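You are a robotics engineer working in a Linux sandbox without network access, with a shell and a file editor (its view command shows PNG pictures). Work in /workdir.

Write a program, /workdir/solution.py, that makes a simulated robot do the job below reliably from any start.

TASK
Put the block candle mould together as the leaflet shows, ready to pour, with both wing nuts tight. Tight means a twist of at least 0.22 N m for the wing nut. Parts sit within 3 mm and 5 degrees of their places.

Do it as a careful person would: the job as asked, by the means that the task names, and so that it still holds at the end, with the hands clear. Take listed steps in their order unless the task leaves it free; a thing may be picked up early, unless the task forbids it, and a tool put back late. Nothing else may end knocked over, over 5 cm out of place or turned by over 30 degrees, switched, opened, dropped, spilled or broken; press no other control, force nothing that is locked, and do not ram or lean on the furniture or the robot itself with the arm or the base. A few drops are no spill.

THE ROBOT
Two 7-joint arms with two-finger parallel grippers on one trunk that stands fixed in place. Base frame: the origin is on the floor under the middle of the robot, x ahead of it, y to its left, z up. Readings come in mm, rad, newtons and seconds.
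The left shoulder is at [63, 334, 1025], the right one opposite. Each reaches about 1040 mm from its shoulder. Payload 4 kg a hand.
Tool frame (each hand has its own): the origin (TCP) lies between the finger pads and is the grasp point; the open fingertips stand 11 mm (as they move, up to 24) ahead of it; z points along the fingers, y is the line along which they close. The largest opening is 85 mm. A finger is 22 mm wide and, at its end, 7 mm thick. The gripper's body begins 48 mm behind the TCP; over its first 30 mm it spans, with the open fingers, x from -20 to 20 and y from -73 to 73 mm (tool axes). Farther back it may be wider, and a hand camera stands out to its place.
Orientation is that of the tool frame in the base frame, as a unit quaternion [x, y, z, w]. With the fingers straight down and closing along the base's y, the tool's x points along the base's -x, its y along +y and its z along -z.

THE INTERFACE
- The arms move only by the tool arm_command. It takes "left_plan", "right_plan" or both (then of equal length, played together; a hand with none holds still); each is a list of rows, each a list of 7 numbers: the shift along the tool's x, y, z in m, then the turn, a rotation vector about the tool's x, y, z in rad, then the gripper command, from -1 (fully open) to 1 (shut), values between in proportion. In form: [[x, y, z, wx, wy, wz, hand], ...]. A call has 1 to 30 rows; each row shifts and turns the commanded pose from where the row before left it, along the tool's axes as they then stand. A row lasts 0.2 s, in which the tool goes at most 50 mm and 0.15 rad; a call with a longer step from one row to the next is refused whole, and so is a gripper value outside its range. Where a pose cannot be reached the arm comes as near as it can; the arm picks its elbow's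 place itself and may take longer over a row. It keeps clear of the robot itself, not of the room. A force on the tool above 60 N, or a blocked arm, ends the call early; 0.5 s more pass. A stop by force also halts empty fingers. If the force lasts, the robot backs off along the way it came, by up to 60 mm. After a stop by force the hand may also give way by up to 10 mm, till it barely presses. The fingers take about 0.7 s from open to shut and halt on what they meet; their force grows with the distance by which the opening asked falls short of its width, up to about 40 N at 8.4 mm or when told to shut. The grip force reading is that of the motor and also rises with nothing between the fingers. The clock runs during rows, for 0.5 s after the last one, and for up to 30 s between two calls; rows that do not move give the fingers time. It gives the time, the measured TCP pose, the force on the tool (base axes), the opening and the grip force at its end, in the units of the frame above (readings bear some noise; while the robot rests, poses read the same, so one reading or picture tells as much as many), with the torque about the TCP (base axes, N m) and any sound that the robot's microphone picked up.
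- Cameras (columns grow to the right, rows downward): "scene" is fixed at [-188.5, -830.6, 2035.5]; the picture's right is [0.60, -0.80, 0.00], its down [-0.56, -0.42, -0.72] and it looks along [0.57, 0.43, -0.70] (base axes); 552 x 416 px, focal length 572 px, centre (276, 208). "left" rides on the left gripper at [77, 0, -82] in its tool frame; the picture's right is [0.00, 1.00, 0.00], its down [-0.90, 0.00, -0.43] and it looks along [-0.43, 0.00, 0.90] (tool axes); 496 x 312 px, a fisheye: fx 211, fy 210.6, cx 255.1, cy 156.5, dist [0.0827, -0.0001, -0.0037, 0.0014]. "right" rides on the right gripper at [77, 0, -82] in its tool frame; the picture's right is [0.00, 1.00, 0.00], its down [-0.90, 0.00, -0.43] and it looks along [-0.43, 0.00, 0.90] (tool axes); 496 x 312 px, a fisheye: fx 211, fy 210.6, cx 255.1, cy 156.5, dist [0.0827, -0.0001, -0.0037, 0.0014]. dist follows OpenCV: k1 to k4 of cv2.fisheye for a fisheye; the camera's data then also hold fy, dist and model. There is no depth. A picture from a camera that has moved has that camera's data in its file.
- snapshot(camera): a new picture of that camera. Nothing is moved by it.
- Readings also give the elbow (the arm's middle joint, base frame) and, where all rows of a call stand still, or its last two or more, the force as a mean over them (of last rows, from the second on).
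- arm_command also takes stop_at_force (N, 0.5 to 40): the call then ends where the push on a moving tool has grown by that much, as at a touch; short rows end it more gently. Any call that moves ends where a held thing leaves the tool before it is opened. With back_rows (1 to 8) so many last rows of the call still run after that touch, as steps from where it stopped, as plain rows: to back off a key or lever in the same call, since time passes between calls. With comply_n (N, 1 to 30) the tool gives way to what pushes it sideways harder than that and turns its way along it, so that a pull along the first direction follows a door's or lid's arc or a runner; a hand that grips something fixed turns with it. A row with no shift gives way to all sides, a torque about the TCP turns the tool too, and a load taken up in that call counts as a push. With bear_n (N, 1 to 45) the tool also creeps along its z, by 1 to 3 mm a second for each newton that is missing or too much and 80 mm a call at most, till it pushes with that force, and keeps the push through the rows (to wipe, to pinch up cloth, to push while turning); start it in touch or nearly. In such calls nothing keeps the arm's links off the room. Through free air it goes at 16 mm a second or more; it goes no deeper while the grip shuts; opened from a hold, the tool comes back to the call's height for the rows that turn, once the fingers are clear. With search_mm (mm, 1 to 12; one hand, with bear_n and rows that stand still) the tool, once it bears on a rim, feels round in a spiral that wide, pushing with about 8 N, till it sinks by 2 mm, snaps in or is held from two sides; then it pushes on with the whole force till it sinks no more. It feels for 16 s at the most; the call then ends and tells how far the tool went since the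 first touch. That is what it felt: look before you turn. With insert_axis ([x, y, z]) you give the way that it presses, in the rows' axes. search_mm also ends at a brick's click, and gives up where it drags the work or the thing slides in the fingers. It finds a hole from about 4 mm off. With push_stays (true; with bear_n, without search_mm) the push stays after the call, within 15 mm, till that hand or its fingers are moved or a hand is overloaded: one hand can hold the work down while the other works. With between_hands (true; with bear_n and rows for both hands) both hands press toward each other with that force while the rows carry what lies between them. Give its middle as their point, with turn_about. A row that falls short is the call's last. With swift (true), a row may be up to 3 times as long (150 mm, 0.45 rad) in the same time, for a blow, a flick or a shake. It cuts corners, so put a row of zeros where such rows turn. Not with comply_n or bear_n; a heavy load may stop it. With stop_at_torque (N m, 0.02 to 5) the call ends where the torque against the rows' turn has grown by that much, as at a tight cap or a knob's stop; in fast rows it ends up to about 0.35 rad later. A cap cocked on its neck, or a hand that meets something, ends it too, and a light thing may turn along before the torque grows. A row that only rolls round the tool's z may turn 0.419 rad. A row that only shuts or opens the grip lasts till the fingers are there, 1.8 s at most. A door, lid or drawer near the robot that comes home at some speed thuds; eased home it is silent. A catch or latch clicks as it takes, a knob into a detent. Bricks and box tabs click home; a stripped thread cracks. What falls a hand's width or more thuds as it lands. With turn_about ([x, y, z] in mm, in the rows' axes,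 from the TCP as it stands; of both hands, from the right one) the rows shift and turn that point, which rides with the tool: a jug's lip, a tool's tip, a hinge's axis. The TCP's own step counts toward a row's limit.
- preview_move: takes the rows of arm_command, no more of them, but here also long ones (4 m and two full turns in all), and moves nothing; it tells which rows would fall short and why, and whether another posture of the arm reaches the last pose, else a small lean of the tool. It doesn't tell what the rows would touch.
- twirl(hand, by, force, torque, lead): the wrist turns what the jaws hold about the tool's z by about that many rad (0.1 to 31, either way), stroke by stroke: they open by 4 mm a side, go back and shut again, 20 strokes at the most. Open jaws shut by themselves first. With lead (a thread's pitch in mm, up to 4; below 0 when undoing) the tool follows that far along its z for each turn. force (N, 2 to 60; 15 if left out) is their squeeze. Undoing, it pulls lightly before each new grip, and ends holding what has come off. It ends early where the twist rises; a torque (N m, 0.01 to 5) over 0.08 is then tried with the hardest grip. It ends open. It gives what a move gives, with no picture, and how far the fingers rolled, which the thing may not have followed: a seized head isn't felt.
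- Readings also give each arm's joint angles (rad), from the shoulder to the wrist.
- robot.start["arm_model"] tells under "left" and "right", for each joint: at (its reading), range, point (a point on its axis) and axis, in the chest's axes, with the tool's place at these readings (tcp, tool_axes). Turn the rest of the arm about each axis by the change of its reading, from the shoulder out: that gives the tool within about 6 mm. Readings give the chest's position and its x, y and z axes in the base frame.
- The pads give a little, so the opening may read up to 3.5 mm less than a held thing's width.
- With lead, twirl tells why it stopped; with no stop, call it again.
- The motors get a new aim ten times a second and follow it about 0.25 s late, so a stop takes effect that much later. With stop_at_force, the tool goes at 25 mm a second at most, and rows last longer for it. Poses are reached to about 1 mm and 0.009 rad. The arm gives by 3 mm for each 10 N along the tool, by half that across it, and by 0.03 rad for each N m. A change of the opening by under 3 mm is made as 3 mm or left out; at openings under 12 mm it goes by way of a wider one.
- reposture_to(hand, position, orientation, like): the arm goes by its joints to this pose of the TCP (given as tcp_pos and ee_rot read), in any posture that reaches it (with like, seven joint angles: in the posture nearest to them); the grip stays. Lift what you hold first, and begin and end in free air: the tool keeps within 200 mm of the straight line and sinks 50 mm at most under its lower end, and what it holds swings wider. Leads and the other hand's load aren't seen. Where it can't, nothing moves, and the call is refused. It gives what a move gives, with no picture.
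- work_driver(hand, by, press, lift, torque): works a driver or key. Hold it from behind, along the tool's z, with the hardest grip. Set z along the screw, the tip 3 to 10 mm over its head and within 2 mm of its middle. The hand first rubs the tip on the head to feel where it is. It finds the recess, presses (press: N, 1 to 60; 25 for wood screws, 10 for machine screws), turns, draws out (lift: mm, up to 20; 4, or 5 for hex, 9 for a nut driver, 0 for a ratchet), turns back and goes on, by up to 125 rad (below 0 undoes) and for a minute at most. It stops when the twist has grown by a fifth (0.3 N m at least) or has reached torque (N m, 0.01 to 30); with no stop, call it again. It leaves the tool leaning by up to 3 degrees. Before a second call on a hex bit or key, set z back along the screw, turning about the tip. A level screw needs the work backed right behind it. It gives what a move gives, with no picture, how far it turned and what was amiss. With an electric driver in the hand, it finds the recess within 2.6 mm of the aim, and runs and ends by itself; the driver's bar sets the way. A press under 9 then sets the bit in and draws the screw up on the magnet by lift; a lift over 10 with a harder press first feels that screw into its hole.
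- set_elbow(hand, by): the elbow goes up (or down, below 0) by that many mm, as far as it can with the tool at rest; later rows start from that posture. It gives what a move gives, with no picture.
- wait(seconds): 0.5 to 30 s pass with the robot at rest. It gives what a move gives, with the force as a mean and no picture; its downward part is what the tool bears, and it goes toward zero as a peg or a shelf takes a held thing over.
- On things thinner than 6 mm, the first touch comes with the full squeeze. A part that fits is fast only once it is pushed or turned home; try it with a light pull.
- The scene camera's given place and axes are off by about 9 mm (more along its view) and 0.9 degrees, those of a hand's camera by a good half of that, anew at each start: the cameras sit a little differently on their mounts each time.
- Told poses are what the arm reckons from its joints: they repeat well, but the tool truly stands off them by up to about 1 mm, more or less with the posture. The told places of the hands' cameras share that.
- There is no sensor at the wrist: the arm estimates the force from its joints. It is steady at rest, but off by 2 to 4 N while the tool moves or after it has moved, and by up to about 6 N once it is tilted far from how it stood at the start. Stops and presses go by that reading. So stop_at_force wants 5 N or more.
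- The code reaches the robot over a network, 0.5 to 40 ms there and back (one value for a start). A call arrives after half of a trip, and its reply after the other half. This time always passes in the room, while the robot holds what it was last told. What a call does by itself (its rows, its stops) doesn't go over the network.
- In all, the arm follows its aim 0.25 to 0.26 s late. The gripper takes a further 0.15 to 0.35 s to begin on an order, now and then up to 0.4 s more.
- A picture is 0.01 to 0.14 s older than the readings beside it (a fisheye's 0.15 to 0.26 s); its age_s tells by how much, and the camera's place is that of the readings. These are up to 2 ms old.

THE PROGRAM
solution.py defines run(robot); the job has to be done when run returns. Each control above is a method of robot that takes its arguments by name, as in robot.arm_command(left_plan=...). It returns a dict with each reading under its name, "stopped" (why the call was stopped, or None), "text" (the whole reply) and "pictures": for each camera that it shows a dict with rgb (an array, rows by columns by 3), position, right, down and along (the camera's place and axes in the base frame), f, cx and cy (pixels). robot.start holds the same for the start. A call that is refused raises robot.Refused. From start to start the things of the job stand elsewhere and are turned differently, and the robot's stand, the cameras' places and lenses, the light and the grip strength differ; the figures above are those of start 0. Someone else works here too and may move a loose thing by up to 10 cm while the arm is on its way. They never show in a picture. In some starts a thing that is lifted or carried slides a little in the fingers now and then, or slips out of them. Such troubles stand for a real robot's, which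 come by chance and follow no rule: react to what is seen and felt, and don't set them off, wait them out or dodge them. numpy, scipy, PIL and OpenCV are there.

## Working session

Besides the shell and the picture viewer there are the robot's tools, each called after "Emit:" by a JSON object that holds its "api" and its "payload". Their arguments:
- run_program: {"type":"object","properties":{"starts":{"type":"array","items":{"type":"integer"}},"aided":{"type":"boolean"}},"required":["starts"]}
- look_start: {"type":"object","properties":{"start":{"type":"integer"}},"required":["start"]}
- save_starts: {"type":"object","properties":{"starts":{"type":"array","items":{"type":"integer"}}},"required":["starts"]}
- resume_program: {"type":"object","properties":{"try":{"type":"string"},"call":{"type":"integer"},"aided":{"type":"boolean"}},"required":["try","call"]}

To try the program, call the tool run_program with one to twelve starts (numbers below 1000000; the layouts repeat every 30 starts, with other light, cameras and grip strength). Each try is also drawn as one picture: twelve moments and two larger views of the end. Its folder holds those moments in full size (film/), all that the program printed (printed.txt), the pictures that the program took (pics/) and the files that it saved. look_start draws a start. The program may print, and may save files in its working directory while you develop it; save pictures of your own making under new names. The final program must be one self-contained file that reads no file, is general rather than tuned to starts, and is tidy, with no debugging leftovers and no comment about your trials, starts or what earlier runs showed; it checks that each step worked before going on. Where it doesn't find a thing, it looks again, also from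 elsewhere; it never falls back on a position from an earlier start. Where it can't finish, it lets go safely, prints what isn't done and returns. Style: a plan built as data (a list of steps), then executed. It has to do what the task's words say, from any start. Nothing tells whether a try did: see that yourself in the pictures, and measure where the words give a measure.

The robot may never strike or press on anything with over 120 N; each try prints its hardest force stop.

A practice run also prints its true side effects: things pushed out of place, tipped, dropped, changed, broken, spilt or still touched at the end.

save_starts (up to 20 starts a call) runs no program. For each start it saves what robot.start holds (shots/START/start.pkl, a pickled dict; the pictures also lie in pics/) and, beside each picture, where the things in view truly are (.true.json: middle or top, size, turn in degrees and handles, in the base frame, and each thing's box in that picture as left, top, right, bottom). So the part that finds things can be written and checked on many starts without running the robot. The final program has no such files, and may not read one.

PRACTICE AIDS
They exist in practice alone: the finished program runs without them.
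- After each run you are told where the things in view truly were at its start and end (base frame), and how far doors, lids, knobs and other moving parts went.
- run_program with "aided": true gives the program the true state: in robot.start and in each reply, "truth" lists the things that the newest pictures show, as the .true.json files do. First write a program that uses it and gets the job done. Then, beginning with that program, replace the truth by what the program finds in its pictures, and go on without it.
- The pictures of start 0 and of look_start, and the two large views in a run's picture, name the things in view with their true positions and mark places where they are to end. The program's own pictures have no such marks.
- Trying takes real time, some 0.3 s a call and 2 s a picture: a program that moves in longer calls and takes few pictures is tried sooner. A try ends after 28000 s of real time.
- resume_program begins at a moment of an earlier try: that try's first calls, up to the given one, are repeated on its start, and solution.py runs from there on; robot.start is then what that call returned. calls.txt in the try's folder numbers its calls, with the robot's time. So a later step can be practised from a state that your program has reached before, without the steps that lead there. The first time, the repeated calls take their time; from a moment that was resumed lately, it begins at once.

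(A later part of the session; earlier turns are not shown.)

```bash
cd /workdir && cat src/c_vision.py
```

```text
# ------------------------------------------------------------------------ vision

CAMERA = frame(77, 0, -82) @ twist([0, 0, 0, 0, -25.5, 0]) @ frame(yaw=90)
CAMERA_PLAY = (6, 6, 6, 0.6, 0.6, 0.6)
ARM_PLAY = 0.35
UPRIGHT = (10, 10, 0, 0, 0, 10)
LEVELS = (0, 8, 16)  # heights of the flat things on which a part may come to stand
NUDGES = twist([(x, y, 0, 0, 0, turn) for x, y, turn in product(range(-3, 4), range(-3, 4), range(-6, 7, 2))])
CONFIRMED = 0.42     # least share of a part's edges that must show where its model has them ...
SURE = 0.5           # ... and that share where nothing was known of its pose


def fingertip(opening):
    """How far the fingertips stand ahead of the TCP."""
    return np.sqrt(57.5 ** 2 - (opening / 2 - 5.7) ** 2) - 33


def finger_boxes(opening):
    half, tip = opening / 2, fingertip(opening)
    rows = ((11, half, half + 7, tip - 38, tip), (11, half + 7, half + 13.5, tip - 44, tip - 6),
            (19.5, half + 1, half + 33, tip - 50, tip - 44), (19.5, half - 5, half + 33, tip - 57, tip - 50),
            (19.5, 0.55 * half + 3, half + 38, -58, tip - 57), (19.5, 0, 22, -58, -49), (19.5, 0, 71, -92, -58))
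    return np.array([box(-x, x, k * y0, k * y1, z0, z1) for x, y0, y1, z0, z1 in rows for k in (1, -1)])


@dataclass(frozen=True)
class Slide:
    """A way in which a held part may have moved between the pads."""
    play: tuple              # left to the fit, as in Vision.fit
    sinkings: tuple = (0,)   # mm, and ...
    rolls: tuple = (0,)      # ... degrees about the tool's x ...
    pitches: tuple = (0,)    # ... and y, that are tried first
    credit: float = 1        # how readily it is believed


FIRM = Slide((1, 0.7, 0.5, 0.03, 0.03, 0.1))
SUNK = Slide((1, 0.7, 1, 0.03, 0.3, 0.1), np.arange(-5, 9.1, 0.5), credit=0.9)
TURNED = Slide((1.5, 0.7, 1.5, 0.3, 2, 0.5), range(-5, 10), pitches=range(-16, 17), credit=0.75)
SWUNG = Slide((0.7, 0.5, 1, 1, 1, 0.1), rolls=np.arange(-2, 2.1, 0.5), pitches=np.arange(-4, 4.1, 0.5))


@dataclass(eq=False)
class Part:
    name: str
    shape: Shape
    grips: tuple = ()
    slides: tuple = ()                     # the first may happen at any time, the others on the way
    level: float = 0                       # height over the table at which it is kept
    lift: float = 5                        # how far it must go straight up when it is taken
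    soft: bool = False
    stands: bool = True                    # it can stand on its own foot ...
    reversible: bool = False               # ... and is the same upside down
    pose: Optional[np.ndarray] = None      # in the base frame; in the tool frame while it is held
    held: bool = False

    def __post_init__(self):
        self.free_shape = self.shape

    def leans(self):
        return self.pose is not None and tilt(self.pose) > 1

    def middle(self, pose):
        """The pivot, for Vision.fit, at the part's middle that has the axes of the base frame."""
        return np.linalg.inv(pose) @ frame(*apply(pose, [self.shape.middle])[0])

    def gripped(self, grip):
        """Its shape in a grip: a soft part shrinks along the line on which the fingers close."""
        if not self.soft:
            return self.shape
        axis = int(grip.yaws[0] == 0)
        scale = np.ones(6)
        scale[axis] = grip.width / np.ptp(self.shape.solids[..., axis])
        return replace(self.shape, edges=self.shape.edges * scale, solids=self.shape.solids * scale[:3])


class View:
    """A picture of the hand camera, with the tool's pose and opening when it was taken."""

    def __init__(self, picture, tool, opening):
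        self.lens = {key: picture[key] for key in ("f", "fy", "cx", "cy", "dist")}
        self.image = np.asarray(picture["rgb"], np.float32)
        self.tool, self.fingers = tool, finger_boxes(opening)
        smooth = blurred(self.image, 0.7)
        across, down = (cv2.Sobel(smooth, -1, k, 1 - k, scale=1 / 8) for k in (1, 0))
        self.slopes = np.dstack([(across * across).sum(2), 2 * (across * down).sum(2), (down * down).sum(2)])

    def project(self, points):
        """Pixels of points that are given in the camera's frame."""
        lens, radius = self.lens, np.hypot(points[..., 0], points[..., 1]) + 1e-9
        angle = np.arctan2(radius, points[..., 2]).clip(0, 1.5)
        bent = angle * np.polyval([*lens["dist"][::-1], 1], angle * angle) / radius
        return np.stack([lens["cx"] + lens["f"] * bent * points[..., 0],
                         lens["cy"] + lens["fy"] * bent * points[..., 1]], -1)

    def covers(self, pixels):
        middle = np.array([self.lens["cx"], self.lens["cy"]])
        return ((pixels > 3) & (pixels < np.array(self.image.shape[1::-1]) - 4)).all(-1) & (
            np.linalg.norm(pixels - middle, axis=-1) < 1.05 * self.lens["f"])

    def normals(self, points, directions):
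        along = self.project(points + 0.1 * directions) - self.project(points)
        length = np.linalg.norm(along, axis=-1, keepdims=True) + 1e-12
        return along[..., ::-1] * (-1, 1) / length, length[..., 0] * 10

    def nearest_edges(self, pixels, normals, span):
        """Offset along each normal to the likeliest edge within span pixels, and its strength."""
        steps = np.arange(-span - 1, span + 1.01, 0.25)
        probes = pixels[:, None] + steps[:, None] * normals[:, None]
        profile = sum(sample(self.image, probes + k * normals[:, None, ::-1] * (-1, 1), cv2.INTER_CUBIC)
                      for k in (-1, 0, 1)) / 3
        slope, steps = np.linalg.norm(profile[:, 4:] - profile[:, :-4], axis=2), steps[3:-3]
        before, here, after = slope[:, :-2], slope[:, 1:-1], slope[:, 2:]
        merit = np.sqrt(here) * (here >= before) * (here >= after) * np.exp(-(steps / span) ** 2)
        best = np.arange(len(pixels)), merit.argmax(1)
        bend = np.minimum(before[best] - 2 * here[best] + after[best], -1e-6)
        offset = steps[best[1]] + np.clip(0.125 * (before[best] - after[best]) / bend, -0.2, 0.2)
        return offset, here[best] * (merit[best] > 0)


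def blurred(image, radius):
    return cv2.GaussianBlur(np.float32(image), (0, 0), radius)


def sample(image, pixels, mode=cv2.INTER_LINEAR):
    return cv2.remap(image, pixels.astype(np.float32), None, mode, borderMode=cv2.BORDER_REPLICATE)


class Vision:
    """Finds parts in views, and learns how the camera truly sits on the hand."""

    def __init__(self, parts):
        self.parts, self.mount, self.chance = parts, CAMERA, np.random.default_rng(0)

    def standing(self, but=None):
        return [part for part in self.parts if part is not but and part.pose is not None and not part.held]

    def room(self, points, but=None):
        """Least distance from some points to the parts that stand about."""
        return min((distance(apply(np.linalg.inv(part.pose), points), part.shape.solids)
                    for part in self.standing(but)), default=np.inf)

    def is_free(self, part, pose):
        return self.room(apply(pose, part.shape.solids.mean(1)), but=part) > 0

    def from_camera(self, view, part, pose):
        return np.linalg.inv(self.mount if part.held else view.tool @ self.mount) @ pose

    def pixels(self, view, part, pose, points):
        return view.project(apply(self.from_camera(view, part, pose), points[:, :3]))

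    def in_sight(self, view, part, pose, points):
        """Which of a part's points are hidden by neither the fingers nor any part."""
        seen = self.from_camera(view, part, pose)
        points = apply(seen, points[:, :3])
        clear = view.covers(view.project(points))
        screens = [(np.linalg.inv(self.mount), view.fingers), (seen, part.shape.solids)]
        screens += [(self.from_camera(view, other, other.pose), other.shape.solids)
                    for other in self.parts if other is not part and other.pose is not None]
        for place, solids in screens:
            back = np.linalg.inv(place)
            clear[clear] = ~screened(apply(back, points[clear]), back[:3, 3], solids)
        return clear

    def visible_edges(self, view, part, pose):
        """Points on the edges that show in a view, with the edges' normals in the picture."""
        seen = self.from_camera(view, part, pose)
        edges = part.shape.outline(np.linalg.inv(seen)[:3, 3])
        normals, stretch = view.normals(apply(seen, edges[:, :3]), edges[:, 3:] @ seen[:3, :3].T)
        keep = self.in_sight(view, part, pose, edges) & (stretch > 0.1)
        return edges[keep, :3], normals[keep]

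    def painted(self, view, part):
        """How strongly each pixel has the part's colour.  Brass is told from other yellow things by their places."""
        colour = part.shape.paint(*view.image.transpose(2, 0, 1)).clip(0)
        for other in self.standing(part):
            if other.shape.paint is part.shape.paint is yellow:
                rim = np.vstack([other.shape.outside[:, :3] - (0, 0, depth) for depth in (0, 14)])
                cv2.fillConvexPoly(colour, cv2.convexHull(np.int32(self.pixels(view, other, other.pose, rim))), 0)
        return colour

    def plan_map(self, part, views, grid, height):
        """The part's colour as the views show it on a level plane; a view counts most where it looks straight down."""
        points = np.dstack([grid, np.full(grid.shape[:2], height)])
        total, weights = 0, 0
        for view in views:
            camera = view.tool @ self.mount
            seen = apply(np.linalg.inv(camera), points)
            pixels = view.project(seen)
            weight = view.covers(pixels) * ((camera[2, 3] - height) / np.linalg.norm(seen, axis=2)) ** 4
            total, weights = total + weight * sample(self.painted(view, part), pixels), weights + weight
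        return np.float32(total / np.where(weights > 0.01, weights, np.nan))

    def guesses(self, part, views, area, level, count=6):
        """Free upright poses within an area (x0, x1, y0, y1) at which the part's colour pattern shows best."""
        shape, cell = part.shape, part.shape.cell
        marks = np.vstack([shape.inside, shape.outside])[:, :3]
        signs = np.r_[[1 / len(shape.inside)] * len(shape.inside), [-1 / len(shape.outside)] * len(shape.outside)]
        radius = np.hypot(*marks.T[:2]).max()
        rim, apart = int(radius / cell) + 2, int(max(5, radius / cell / 6))
        rows, columns = int((area[1] - area[0]) / cell), int((area[3] - area[2]) / cell)
        grid = (np.dstack(np.mgrid[-rim:rows + rim, -rim:columns + rim]) * cell + (area[0], area[2]))
        heights = np.round(marks[:, 2] / 4) * 4
        maps = {z: self.plan_map(part, views, grid, TABLE + level + z) for z in set(heights)}
        best, best_yaw = np.full((rows, columns), -1, np.float32), np.zeros((rows, columns))
        for yaw in np.arange(0, shape.period, min(8, np.degrees(1.5 * cell / radius))):
            score = np.zeros_like(best)
            shifts = np.round(apply(frame(yaw=yaw), marks)[:, :2] / cell).astype(int) + rim
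            for (i, j), z, sign in zip(shifts, heights, signs):
                score = cv2.scaleAdd(maps[z][i:i + rows, j:j + columns], sign, score)
            best_yaw[score > best] = yaw
            best = np.fmax(best, score)
        found = []
        while len(found) < count and best.max() > 0.7 * shape.contrast:
            i, j = np.unravel_index(best.argmax(), best.shape)
            pose = frame(area[0] + i * cell, area[2] + j * cell, TABLE + level, best_yaw[i, j])
            best[max(i - apart, 0):i + apart + 1, max(j - apart, 0):j + apart + 1] = -1
            if self.is_free(part, pose):
                found.append(pose)
        return found

    def sweep(self, part, views, pose, poses):
        """Of some poses near one, that which puts the part's edges on those in the pictures."""
        total = np.zeros(len(poses))
        for view in views:
            points, normals = self.visible_edges(view, part, pose)
            if len(points):
                slopes = sample(view.slopes, self.pixels(view, part, poses, points))
                x, y = normals.T
                strength = np.sqrt((slopes * np.stack([x * x, x * y, y * y], 1)).sum(2).clip(0))
                total += (strength / (strength + 12)).sum(1)
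        return poses[total.argmax()] if total.any() else pose

    def fit(self, part, views, pose, play, spans=(2.5, 1.5, 1.5), prior=None, pivot=np.eye(4), calibrate=False):
        """Least-squares fit of the part's edges.  play tells how far the part may be expected to
        have shifted and turned from the prior, at the pivot.  To calibrate, the camera's mount is fitted too."""
        prior = pose if prior is None else prior
        spread = np.r_[play, np.multiply(CAMERA_PLAY, calibrate), [ARM_PLAY * (len(views) > 1)] * 3 * len(views)]
        stiffness = 1 / np.maximum(spread, 1e-4) ** 2
        for span in spans:
            rows = [self.misfits(part, view, pose, span, pivot, k, len(views)) for k, view in enumerate(views)]
            slopes, errors, trust = (np.concatenate(column) for column in zip(*rows))
            drift = np.r_[difference(prior @ pivot, pose @ pivot), difference(CAMERA, self.mount) * calibrate,
                          np.zeros(3 * len(views))]
            step = np.zeros(len(spread))
            for _ in range(8):
                weight = 4 * trust / (1 + ((errors - slopes @ step) / (0.25 * span)) ** 2)
                step = np.linalg.solve(slopes.T @ (weight[:, None] * slopes) + np.diag(stiffness),
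                                       slopes.T @ (weight * errors) - stiffness * drift)
            pose = pose @ pivot @ twist(step[:6]) @ np.linalg.inv(pivot)
            if calibrate:
                self.mount = self.mount @ twist(step[6:12])
        return pose

    def misfits(self, part, view, pose, span, pivot=np.eye(4), index=0, count=1):
        """For each edge point: how its pixel moves with the unknowns, how far off it is, and its weight."""
        points, normals = self.visible_edges(view, part, pose)
        slopes = np.zeros((len(points), 12 + 3 * count))
        if not len(points):
            return slopes, np.zeros(0), np.zeros(0)
        seen = self.from_camera(view, part, pose)
        placed = apply(seen, points)
        pixels = view.project(placed)
        errors, strength = view.nearest_edges(pixels, normals, span)
        pull = np.stack([((view.project(placed + 0.01 * e) - pixels) * normals).sum(1) * 100 for e in np.eye(3)], 1)
        own, lever = pull @ (seen @ pivot)[:3, :3], apply(np.linalg.inv(pivot), points)
        slopes[:, :12] = np.hstack([own, np.radians(np.cross(lever, own)), -pull, np.radians(np.cross(pull, placed))])
        slopes[:, 12 + 3 * index:15 + 3 * index] = pull
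        return slopes, errors, np.clip((strength - 4) / 20, 0, 1)

    def hits(self, part, views, pose):
        """For each visible edge point, how well the pictures confirm it."""
        rows = [self.misfits(part, view, pose, 1.5) for view in views]
        return np.concatenate([(np.abs(errors) < 0.8) * np.minimum(2 * trust, 1) for _, errors, trust in rows])

    def match(self, part, views, pose):
        """Share of the part's visible edges that the pictures confirm; 0 if too few are visible."""
        hits = self.hits(part, views, pose)
        return hits.mean() if len(hits) >= 12 else 0.0

    def support(self, part, views, pose):
        """How many more of the part's edge points the pictures confirm than they would by chance."""
        return max((self.hits(part, views, pose) - 1 / 3).sum(), 0)

    def colour(self, part, views, pose):
        """Mean paint on the part less that beside it, as a multiple of the least that is expected."""
        means = []
        for marks in (part.shape.inside, part.shape.outside):
            values = []
            for view in views:
                pixels = self.pixels(view, part, pose, marks)
                values.extend(sample(self.painted(view, part), pixels[None])[0][view.covers(pixels)])
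            means.append(np.mean(values) if values else 0.0)
        return (means[0] - means[1]) / part.shape.contrast

    def calibrate(self, part, close, wide):
        """Fit a part and the camera's mount together, from several starts; tell whether all the views then agree."""
        mount, options = self.mount, []
        for shift in [(0, 0, 0), *product((-5, 5), (-5, 5), (-7, 7))]:
            self.mount = mount @ frame(*shift)
            pose = frame(*(wide[0].tool @ (self.mount - mount))[:2, 3]) @ part.pose
            pose = self.fit(part, close, pose, UPRIGHT, (8, 6, 4, 3, 2), calibrate=True)
            options.append((self.match(part, close, pose), pose, self.mount))
        _, pose, self.mount = max(options, key=lambda option: option[0])
        part.pose = self.fit(part, close + wide, pose, UPRIGHT, (3, 2, 1.5, 1.5), calibrate=True)
        return min(self.match(part, views, part.pose) for views in [wide, *zip(close)]) > CONFIRMED

    def refined(self, part, views, pose):
        """A pose made exact, in the same stance, in the two views nearest to it; and how sure it is (0 if not at all)."""
        views = sorted(views, key=lambda view: np.hypot(*(view.tool @ self.mount - pose)[:2, 3]))[:2]
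        pivot = part.middle(pose)
        pose = self.sweep(part, views, pose, pose @ pivot @ NUDGES @ np.linalg.inv(pivot))
        pose = self.fit(part, views, pose, UPRIGHT, pivot=pivot)
        match, colour = self.match(part, views, pose), self.colour(part, views, pose) if tilt(pose) < 1 else 1
        return pose, match * colour * (match > CONFIRMED and colour > 0.7)

    def find(self, part, views, area):
        """Set the pose of a part that is as it was, or stands upright within an area; tell whether it was found."""
        level = part.level if part.pose is None else part.pose[2, 3] - TABLE
        poses = [] if part.leans() else self.guesses(part, views, area, level)
        poses += [] if part.pose is None else [part.pose]
        pose, merit = max((self.refined(part, views, pose) for pose in poses), key=lambda pair: pair[1],
                          default=(None, 0))
        if merit and not part.leans():
            turn = heading(pose) - (-90 if part.pose is None else heading(part.pose))
            pose = pose @ frame(yaw=wrapped(turn, part.shape.period) - turn)
            if part.shape.period == 360:
                pose = max((pose @ frame(yaw=yaw) for yaw in (0, 90, 180, 270)),
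                           key=lambda turned: self.match(part, views, turned))
        if merit:
            part.pose = pose
        return merit > 0


class Search:
    """The search, in some views, for a part that may lie in any stance."""

    def __init__(self, vision, part, views):
        self.vision, self.part, self.views = vision, part, views
        self.cameras = [np.linalg.inv(view.tool @ vision.mount) for view in views]
        self.colours, self.edges = zip(*(self.evidence(view) for view in views))
        filling = part.shape.filling(60, vision.chance)
        self.centre = frame(*(filling.min(0) + filling.max(0)) / 2)
        self.filling = filling - self.centre[:3, 3]
        self.outline = vision.chance.permutation(part.shape.outline((200, 0, 50)))[:80, :3] - self.centre[:3, 3]
        self.radius = np.sqrt((self.filling ** 2).sum(1).mean())

    def evidence(self, view):
        """How much each pixel stands out by the part's colour, and by lying on an edge; 0 where the fingers are."""
        free = np.float32(view.covers(np.dstack(np.indices(view.image.shape[:2])[::-1])))
        for solid in view.fingers[:10]:
            corners = view.project(apply(np.linalg.inv(self.vision.mount), skin([solid], 20)))
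            cv2.fillConvexPoly(free, cv2.convexHull(np.int32(corners)), 0)
        free, paint = cv2.erode(free, np.ones((5, 5))), self.vision.painted(view, self.part)
        excess = paint - blurred(paint * free, 25) / (blurred(free, 25) + 1e-3)
        edge = 1 - 12 / (12 + np.sqrt(view.slopes[..., 0] + view.slopes[..., 2]))
        colour = np.tanh(excess / max(2 * self.part.shape.contrast, 0.15) - 0.5)
        return colour * free, (edge - blurred(edge, 5)) * free

    def spots(self, area, count):
        """The free points over an area at which the views agree most on the part's colour."""
        grid = np.mgrid[area[0]:area[1]:4, area[2]:area[3]:4, TABLE + 5:TABLE + 150:5]
        points = grid.reshape(3, len(grid[0]), -1).transpose(1, 2, 0)
        scores = sum(np.sqrt(sample(blurred(colour.clip(0), 0.6 * self.radius), view.project(apply(camera, points))))
                     for view, camera, colour in zip(self.views, self.cameras, self.colours))
        found = []
        for _ in range(10 * count):
            point = points[np.unravel_index(scores.argmax(), scores.shape)]
            taken = self.vision.room(point[None], but=self.part) < 3
            scores[np.linalg.norm(points - point, axis=2) < self.radius * (2 - taken) + 10] = 0
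            found += [] if taken else [point]
            if len(found) == count:
                break
        return found

    def scores(self, poses, blur):
        """How well some poses of the part's centre fill the coloured pixels and lie on edges."""
        total = 0
        for view, camera, colour, edge in zip(self.views, self.cameras, self.colours, self.edges):
            seen = camera @ poses.reshape(-1, 4, 4)
            pixels = view.project(apply(seen, self.filling))
            spread = pixels - pixels.mean(1, keepdims=True)
            size = np.sqrt(np.linalg.det(spread.transpose(0, 2, 1) @ spread)) / len(self.filling)
            size *= (np.linalg.norm(seen[:, :3, 3], axis=1) / view.lens["f"] / self.radius) ** 2
            total += 3 * size * sample(blurred(colour, blur), pixels).mean(1)
            total += 2 * sample(blurred(edge, blur), view.project(apply(seen, self.outline))).mean(1)
        return total.reshape(poses.shape[:-2])

    def jitters(self, count, spread):
        return twist(np.vstack([np.zeros(6), self.vision.chance.normal(0, spread, (count, 6)) * (3, 3, 3, 8, 8, 8)]))

    def stances(self, spot):
        """The likeliest poses of the centre near a spot: the best of many at random, all unlike, then bettered."""
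        chance, period = self.vision.chance, self.part.shape.period
        turns = Rotation.from_quat(chance.normal(size=(6000, 4))).as_rotvec(degrees=True)
        poses = twist(np.hstack([chance.normal(spot, 0.2 * self.radius, (6000, 3)), turns]))
        scores, kept = self.scores(poses, 1.5), []
        for _ in range(16):
            kept.append(poses[scores.argmax()])
            along, _, up = (poses[:, :3, :3] * kept[-1][:3, :3]).sum(1).T
            scores[(up > 0.87) & ((period == ROUND) | ((along if period == 360 else abs(along)) > 0.8))] = -np.inf
        kept = np.array(kept)
        for spread, blur in ((1, 1.5), (0.7, 1.2), (0.5, 1), (0.35, 0.8), (0.2, 0.6)):
            poses = kept[:, None] @ self.jitters(200, spread)
            kept = poses[np.arange(len(kept)), self.scores(poses, blur).argmax(1)]
        return kept

    def fitted(self, centre):
        """The part's exact pose near one of its centre, and its merit."""
        vision, part, views, back = self.vision, self.part, self.views, np.linalg.inv(self.centre)
        pose = centre @ back
        for spread in (0.5, 0.25):
            pose = vision.sweep(part, views, pose, pose @ self.centre @ self.jitters(400, spread) @ back)
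        pose = vision.fit(part, views, pose, (5, 5, 5, 10, 10, 10), pivot=self.centre)
        score = max(self.scores(pose @ self.centre, 0.6), 0.3)
        return pose, score * vision.support(part, views, pose) * vision.is_free(part, pose)

    def rested(self, pose):
        """The pose in its plainest form: exactly upright if it nearly is, and not rolled if the part is round."""
        shape = self.part.shape
        if self.part.reversible and tilt(pose) > 90:
            pose = pose @ frame(*shape.middle) @ twist([0, 0, 0, 180, 0, 0]) @ frame(*-shape.middle)
        if shape.period == ROUND:
            pose = pose @ frame(yaw=np.degrees(np.arctan2(pose[2, 1], pose[2, 0])))
        upright = straightened(pose, shape.middle)
        upright[2, 3] = TABLE + min((self.part.level, *LEVELS), key=lambda z: abs(TABLE + z - upright[2, 3]))
        if shape.shift(pose, upright) < 4:
            return self.vision.fit(self.part, self.views, upright, UPRIGHT)
        return pose

    def find(self, area):
        """Set the pose of the part if it is within an area, and tell whether it was found."""
        vision, part = self.vision, self.part
        starts = [pose for spot in self.spots(area, 2) for pose in self.stances(spot)]
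        starts = sorted(starts, key=lambda pose: -self.scores(pose, 0.6))[:12]
        starts += [pose @ self.centre for pose in vision.guesses(part, self.views, area, part.level, 2)]
        pose, merit = max(map(self.fitted, starts), key=lambda pair: pair[1], default=(None, 0))
        if not merit or vision.match(part, self.views, pose) < SURE:
            return False
        part.pose = self.rested(pose)
        return True
```

```bash
cd /workdir && cat src/d_arm.py src/e_grips.py
```

```text
# --------------------------------------------------------------------------- arm

OPEN = 85.0
SHOULDER = np.array([60.0, -330.0, 1025.0])
WRIST = 309.5        # from the wrist to the TCP
REACH = 724.0        # from the shoulder to the wrist, a little short of a straight arm
SWING = 125.0        # how far the camera's side may be turned from facing away from the shoulder
CRUISE = 155.0       # height over the table at which the hand and its load pass over the parts
ELBOW_UP = [0, 0.5, 0, 1, 0, 1.6, 0]
HAND = skin([box(-57, -33, -23, 23, -123, -82), box(36, 75, -15, 15, -127, -101), box(61, 104, -25, 25, -119, -80),
             box(-38, 38, -38, 38, -131, -100), box(-48, 73, -48, 48, -220, -128), box(-48, 48, -48, 48, -340, -220)], 9)


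def hand_points(opening):
    fingers = finger_boxes(opening)
    return np.vstack([skin(fingers[:4], 4), skin(fingers[4:], 8), HAND])


def bearing(pose):
    """Direction from the shoulder to a pose."""
    return np.degrees(np.arctan2(*(pose[:3, 3] - SHOULDER)[1::-1]))


def tool_yaw(tool):
    return np.degrees(np.arctan2(tool[0, 1], -tool[1, 1]))


def within_reach(tool):
    """The pose, drawn level towards the shoulder as far as the arm's length demands."""
    x, y, z = (tool @ (0, 0, -WRIST, 1))[:3] - SHOULDER
    excess = max(0, 1 - np.sqrt(max(REACH ** 2 - z ** 2, 0)) / np.hypot(x, y))
    return frame(-excess * x, -excess * y) @ tool


def reachable(tool):
    """The hand is within reach, comes from above with its fingers level, and points neither back nor too far round."""
    back = -(frame(yaw=-bearing(tool)) @ tool)[0, 2]
    return (tool[2, 2] < -0.48 and abs(tool[2, 1]) < 0.45 and back < 0.3
            and abs(wrapped(tool_yaw(tool) - bearing(tool))) <= SWING and np.allclose(within_reach(tool), tool))


def ascent(tool, points, cruise=CRUISE):
    """Poses that take the tool up until some points of its own are all at the cruising height."""
    rise = max(TABLE + cruise - apply(tool, points)[:, 2].min(), 0)
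    return [tool] + [within_reach(raised(tool, height)) for height in np.linspace(0, rise, int(rise / 12) + 2)[1:]]


def crossing(start, end):
    """Poses from one to another that never turn the camera's side to the robot."""
    turn = tool_yaw(end) - tool_yaw(start)
    rest = difference(frame(yaw=turn) @ start, end)[3:]
    poses = []
    for share in np.linspace(0, 1, int(max(offset(start, end) / 40, abs(turn) / 8)) + 2)[1:]:
        pose = frame(yaw=share * turn) @ start @ twist([0, 0, 0, *share * rest])
        pose[:3, 3] = start[:3, 3] + share * (end - start)[:3, 3]
        poses.append(within_reach(pose))
    return poses


class Arm:
    """One arm: its latest readings, and its moves."""

    def __init__(self, robot, side):
        self.robot, self.side, self.opening, self.loaded = robot, side, OPEN, False
        self.read(robot.start)

    def read(self, reply):
        self.tool = frame(*reply[f"{self.side}_tcp_pos"])
        self.tool[:3, :3] = Rotation.from_quat(reply[f"{self.side}_ee_rot"]).as_matrix()
        self.width, self.torque = reply[f"{self.side}_grip_width"], reply[f"{self.side}_ft_torque"][2]

    def play(self, steps, **limits):
        """Run steps of the tool; tell whether one of the given limits ended them."""
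        rows = [[*np.divide(step[:3], 1000).tolist(), *np.radians(step[3:]).tolist(), float(1 - 2 * self.opening / OPEN)]
                for step in steps]
        for first in range(0, len(rows), 30):
            reply = self.robot.arm_command(**{f"{self.side}_plan": rows[first:first + 30]}, **limits)
            self.read(reply)
            if reply["stopped"]:
                if "left the tool" in reply["stopped"]:
                    self.loaded = False
                    raise Slipped("the part slipped out of the fingers")
                if not limits:
                    raise Blocked(reply["stopped"])
                return True
        return False

    def move(self, *poses, stride=35, turn=8, **limits):
        """Go through some poses, by at most stride mm and turn degrees a row."""
        steps, loaded = [], self.loaded
        for start, end in zip((self.tool, *poses), poses):
            whole = difference(start, end)
            count = int(max(np.linalg.norm(whole[:3]) / stride, np.linalg.norm(whole[3:]) / turn)) + 1
            marks = start @ twist(np.linspace(0, 1, count + 1)[:, None] * whole)
            steps += [difference(a, b) for a, b in zip(marks, marks[1:])]
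        try:
            return self.play(steps, **limits)
        except Slipped:
            if loaded:
                raise
        # The fingers have only left something that they pressed on.
        nearest = np.argmin([offset(self.tool, pose) for pose in poses])
        return self.move(*poses[nearest:], stride=stride, turn=turn, **limits)

    def settle(self, goal, tolerance=0.3):
        """Go to a pose nearby, and take out what the arm falls short of it."""
        self.move(goal, stride=10)
        for _ in range(5):
            error = difference(self.tool, goal)
            if np.hypot(*(goal - self.tool)[:2, 3]) < tolerance and np.linalg.norm(error[3:]) < tolerance:
                break
            if offset(self.tool, goal) > 5:
                raise Blocked("the arm can't reach the part's place")
            self.play([0.7 * error, np.zeros(6)])

    def wiggle(self):
        """Bear down lightly and feel round in a small spiral, till what is held sinks."""
        self.play([np.zeros(6)] * 3, bear_n=8, search_mm=2, insert_axis=(-self.tool[2, :3]).tolist())

    def grip(self, opening):
        opening = float(np.clip(opening, 0, OPEN))
        if opening != self.opening:
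            self.opening = opening
            self.play([np.zeros(6)])

    def rest(self):
        self.read(self.robot.wait(seconds=0.5))

    def reposture(self, goal):
        """Go by the joints to a pose in free air, with the elbow high."""
        self.read(self.robot.reposture_to(hand=self.side, position=goal[:3, 3].tolist(), like=ELBOW_UP,
                                          orientation=Rotation.from_matrix(goal[:3, :3]).as_quat().tolist()))

    def unfold(self, x, y):
        self.move(raised(self.tool, max(TABLE + 300 - self.tool[2, 3], 0)))
        self.reposture(frame(x, y, TABLE + 300) @ pointing(0, 0))

    def look(self):
        self.rest()
        return View(self.robot.snapshot(camera=self.side)["pictures"][self.side], self.tool, self.width)


# ------------------------------------------------------------------------- grips

@dataclass(frozen=True)
class Grip:
    """Two faces of a part on which the fingers can close."""
    width: float             # between the faces, when they are gripped
    low: float               # how low the fingertips go ...
    top: float               # ... and where the faces end, over the part's foot
    leans: tuple             # how far the hand may lean, the best first
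    yaws: tuple = (0,)       # where it may lean to; the fingers close across that
    at: tuple = (0, 0)       # the middle between the faces
    spare: float = 14        # how much wider the fingers open to take the part ...
    slack: float = 5         # ... and to let it go
    squeeze: float = 11      # how much narrower they are told to shut

    def pads(self, lean, depth):
        """The tool's pose about a point that is to lie between the pads, their lowest corner this far under it."""
        slope, side = np.tan(np.radians(abs(lean))) + 1e-9, -1 if lean < 0 else 1
        back = (min(22 * np.cos(np.radians(lean)), depth / slope) - depth * slope) / 2
        return frame(-side * back, 0, -depth) @ pointing(0, lean) @ frame(side * 11, 0, -fingertip(self.width))

    def tool(self, yaw, lean):
        """The tool's pose in the frame of the part as it stands upright."""
        return frame(*self.at, self.top, yaw) @ self.pads(lean, self.top - self.low)

    def tool_from_above(self, pose, yaw, lean, depth):
        """The tool's pose in the frame of the part as it lies at some pose."""
        faces = frame(*self.at, (self.low + self.top) / 2, yaw)
        x, _, z = (pose @ faces)[2, :3]
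        return faces @ twist([0, 0, 0, 0, np.degrees(np.arctan2(x, z)), 0]) @ self.pads(lean, depth)


@dataclass(frozen=True)
class Seat:
    """Where a part belongs on the mould."""
    places: tuple            # poses on the base; it may take any that is free
    lead: float              # how high over its place it first meets anything
    period: float = 180      # the turn after which it sits just as well
    aside: tuple = (0, 0)    # it waits this far to the side till it is aimed
    short: float = 0         # it is let go this far over its place ...
    snug: float = 4          # ... or up to this much higher, if it sticks ...
    finish: Optional[Callable] = None      # ... and this takes it the rest of the way
    drops: float = 0         # it drops this last bit by itself, so the fingers need no room there
    feel: float = 1.0        # spacing of the spots at which to feel for the way in
    swings: bool = False     # the part swings in the fingers, so they go back to the middle once its tip is in
    wiggles: int = 0         # at how many steps on its way it may have to be worked down
    landmark: bool = False   # its colour marks the mould from then on


@dataclass
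class Hold:
    """A way to take a part and put it somewhere."""
    part: Part
    grip: Grip
    turn: float              # under which of its symmetries the part is taken
    tool: np.ndarray         # in the frame of the part so turned
    place: Optional[np.ndarray] = None     # in the frame of the mould's base
    cost: float = 0


def turns(period):
    return np.arange(0, 360, max(period, 30))


def cramp(vision, hold, pose, spare, lift):
    """How short of room the hand is on its way down to a hold on the part at some pose, and up again."""
    part, tool = hold.part, pose @ hold.tool
    if not (reachable(tool) and reachable(raised(tool, lift))):
        return np.inf
    hand = hand_points(hold.grip.width + spare)
    elsewhere = None if np.allclose(pose, part.pose @ frame(yaw=hold.turn)) else part
    if apply(tool, hand)[:, 2].min() < TABLE + 0.4 or vision.room(apply(tool, hand), but=elsewhere) < 0.4:
        return np.inf
    load = apply(np.linalg.inv(hold.tool), skin(part.shape.solids, 8)) if lift else hand[:1]
    room = np.inf
    for step in ascent(raised(tool, 4), np.vstack([hand, load])):
        room = min(room, vision.room(apply(step, hand), but=elsewhere))
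        if np.hypot(*(step - tool)[:2, 3]) > 0.5:
            room = min(room, vision.room(apply(step, load), but=part) - 3)
        if room < 2:
            return np.inf
    return 1.5 * max(0, 7 - room)


def awkwardness(tool):
    return abs(wrapped(tool_yaw(tool) - bearing(tool))) / 45 + 10 * abs(tool[2, 1])


def holds(part):
    """All the ways to take a part where it stands or lies."""
    for (rank, grip), turn in product(enumerate(part.grips), turns(part.shape.period)):
        pose = part.pose @ frame(yaw=turn)
        for yaw in grip.yaws:
            tools = [(order, grip.tool(yaw, lean)) for order, lean in enumerate(grip.leans)]
            if part.leans() and abs((pose @ frame(yaw=yaw))[2, 1]) < 0.4:
                tools += [(abs(lean) / 10 + order, grip.tool_from_above(pose, yaw, lean, depth))
                          for lean, (order, depth) in product(range(-40, 61, 10), enumerate((6, 4, 2.5, 1)))]
            for cost, tool in tools:
                if reachable(pose @ tool):
                    cost += 4 * rank + 3 * (yaw % 30 > 0) + awkwardness(pose @ tool)
                    yield Hold(part, grip, turn, tool, cost=cost)


def best_hold(vision, parts, base, places, lift=5, short=0):
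    """The easiest way, with room at both ends, to take one of the parts to one of the places; None if there is none."""
    best = None
    for hold in sorted((hold for part in parts for hold in holds(part)), key=lambda option: option.cost):
        if best and hold.cost >= best.cost:
            break
        ends = [place for place in places if reachable(raised(base @ place @ hold.tool, short))]
        if ends:
            hold.cost += cramp(vision, hold, hold.part.pose @ frame(yaw=hold.turn), hold.grip.spare, hold.part.lift)
        for place in ends:
            cost, least = hold.cost + awkwardness(base @ place @ hold.tool), best.cost if best else np.inf
            if cost < least:
                cost += cramp(vision, hold, raised(base @ place, short), hold.grip.slack, lift)
            if cost < least:
                best = replace(hold, place=place, cost=cost)
    return best


def ring_grips(x, y, height, **options):
    leans = (40, 35, 45, 30, 50, 25, 20, 10, 0)
    return Grip(x, 1.5, height, leans, (90,), (0, -7), **options), Grip(y, 1.5, height, leans, **options)


def kit():
    """The parts, in the order in which they are looked for."""
    leans = (25, 30, 35, 40, 20, 45, 10, 0)
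    pinches = [Grip(2.8, 79, 90, leans, (yaw, yaw + 180), at, spare=12, slack=10)
               for yaw, at in ((90, (21.6, 0)), (0, (10, 16.6)), (0, (10, -16.6)))]
    rods = [Grip(12, low, low + 14, (45, 50, 40, 55), tuple(range(0, 360, 15)), (x, 0), spare=10, slack=10)
            for low in (36, 58) for x in (-ROD, ROD)]
    backs = [Grip(36, 68, 84, (), (0, 180), (12, 0))]
    hub = Grip(14, 1.5, 10, (35, 30, 40, 25, 45, 20, 10, 0), (0, -12, 12), slack=8)
    wings = Grip(36, 14, 18, (), (90,))
    flat = (FIRM, SUNK, TURNED)
    return [
        Part("base", base_shape(), rods, lift=0),
        Part("leaflet", leaflet_shape()),
        Part("rack", rack_shape()),
        Part("seal", seal_shape(), ring_grips(54.5, 45, 11.6, spare=21, slack=13, squeeze=0), flat[:2], soft=True),
        Part("wide band", band_shape(30.8, 25.8, blue), ring_grips(61.6, 51.6, 14), flat, reversible=True),
        Part("narrow band", band_shape(27.8, 22.8, yellow), ring_grips(55.6, 45.6, 14), flat, reversible=True),
        *(Part("half", half_shape(), pinches + backs, (FIRM, SUNK)) for _ in range(2)),
        Part("bridge", bridge_shape(), [Grip(24, 3, 10, (0, 10, 20), (0, 180), slack=8)], flat,
             level=16, lift=20, reversible=True),
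        Part("funnel", funnel_shape(), [Grip(44.5, 54, 67, (20, 25, 30, 10, 35))], (FIRM,),
             level=30, lift=20, stands=False),
        Part("pin", pin_shape(), [Grip(11, 100, 112.5, (25, 30, 20, 35))], (SWUNG,), level=12, lift=38, stands=False),
        *(Part("nut", nut_shape(), [hub, wings], flat, level=8, lift=20) for _ in range(2)),
    ]
```

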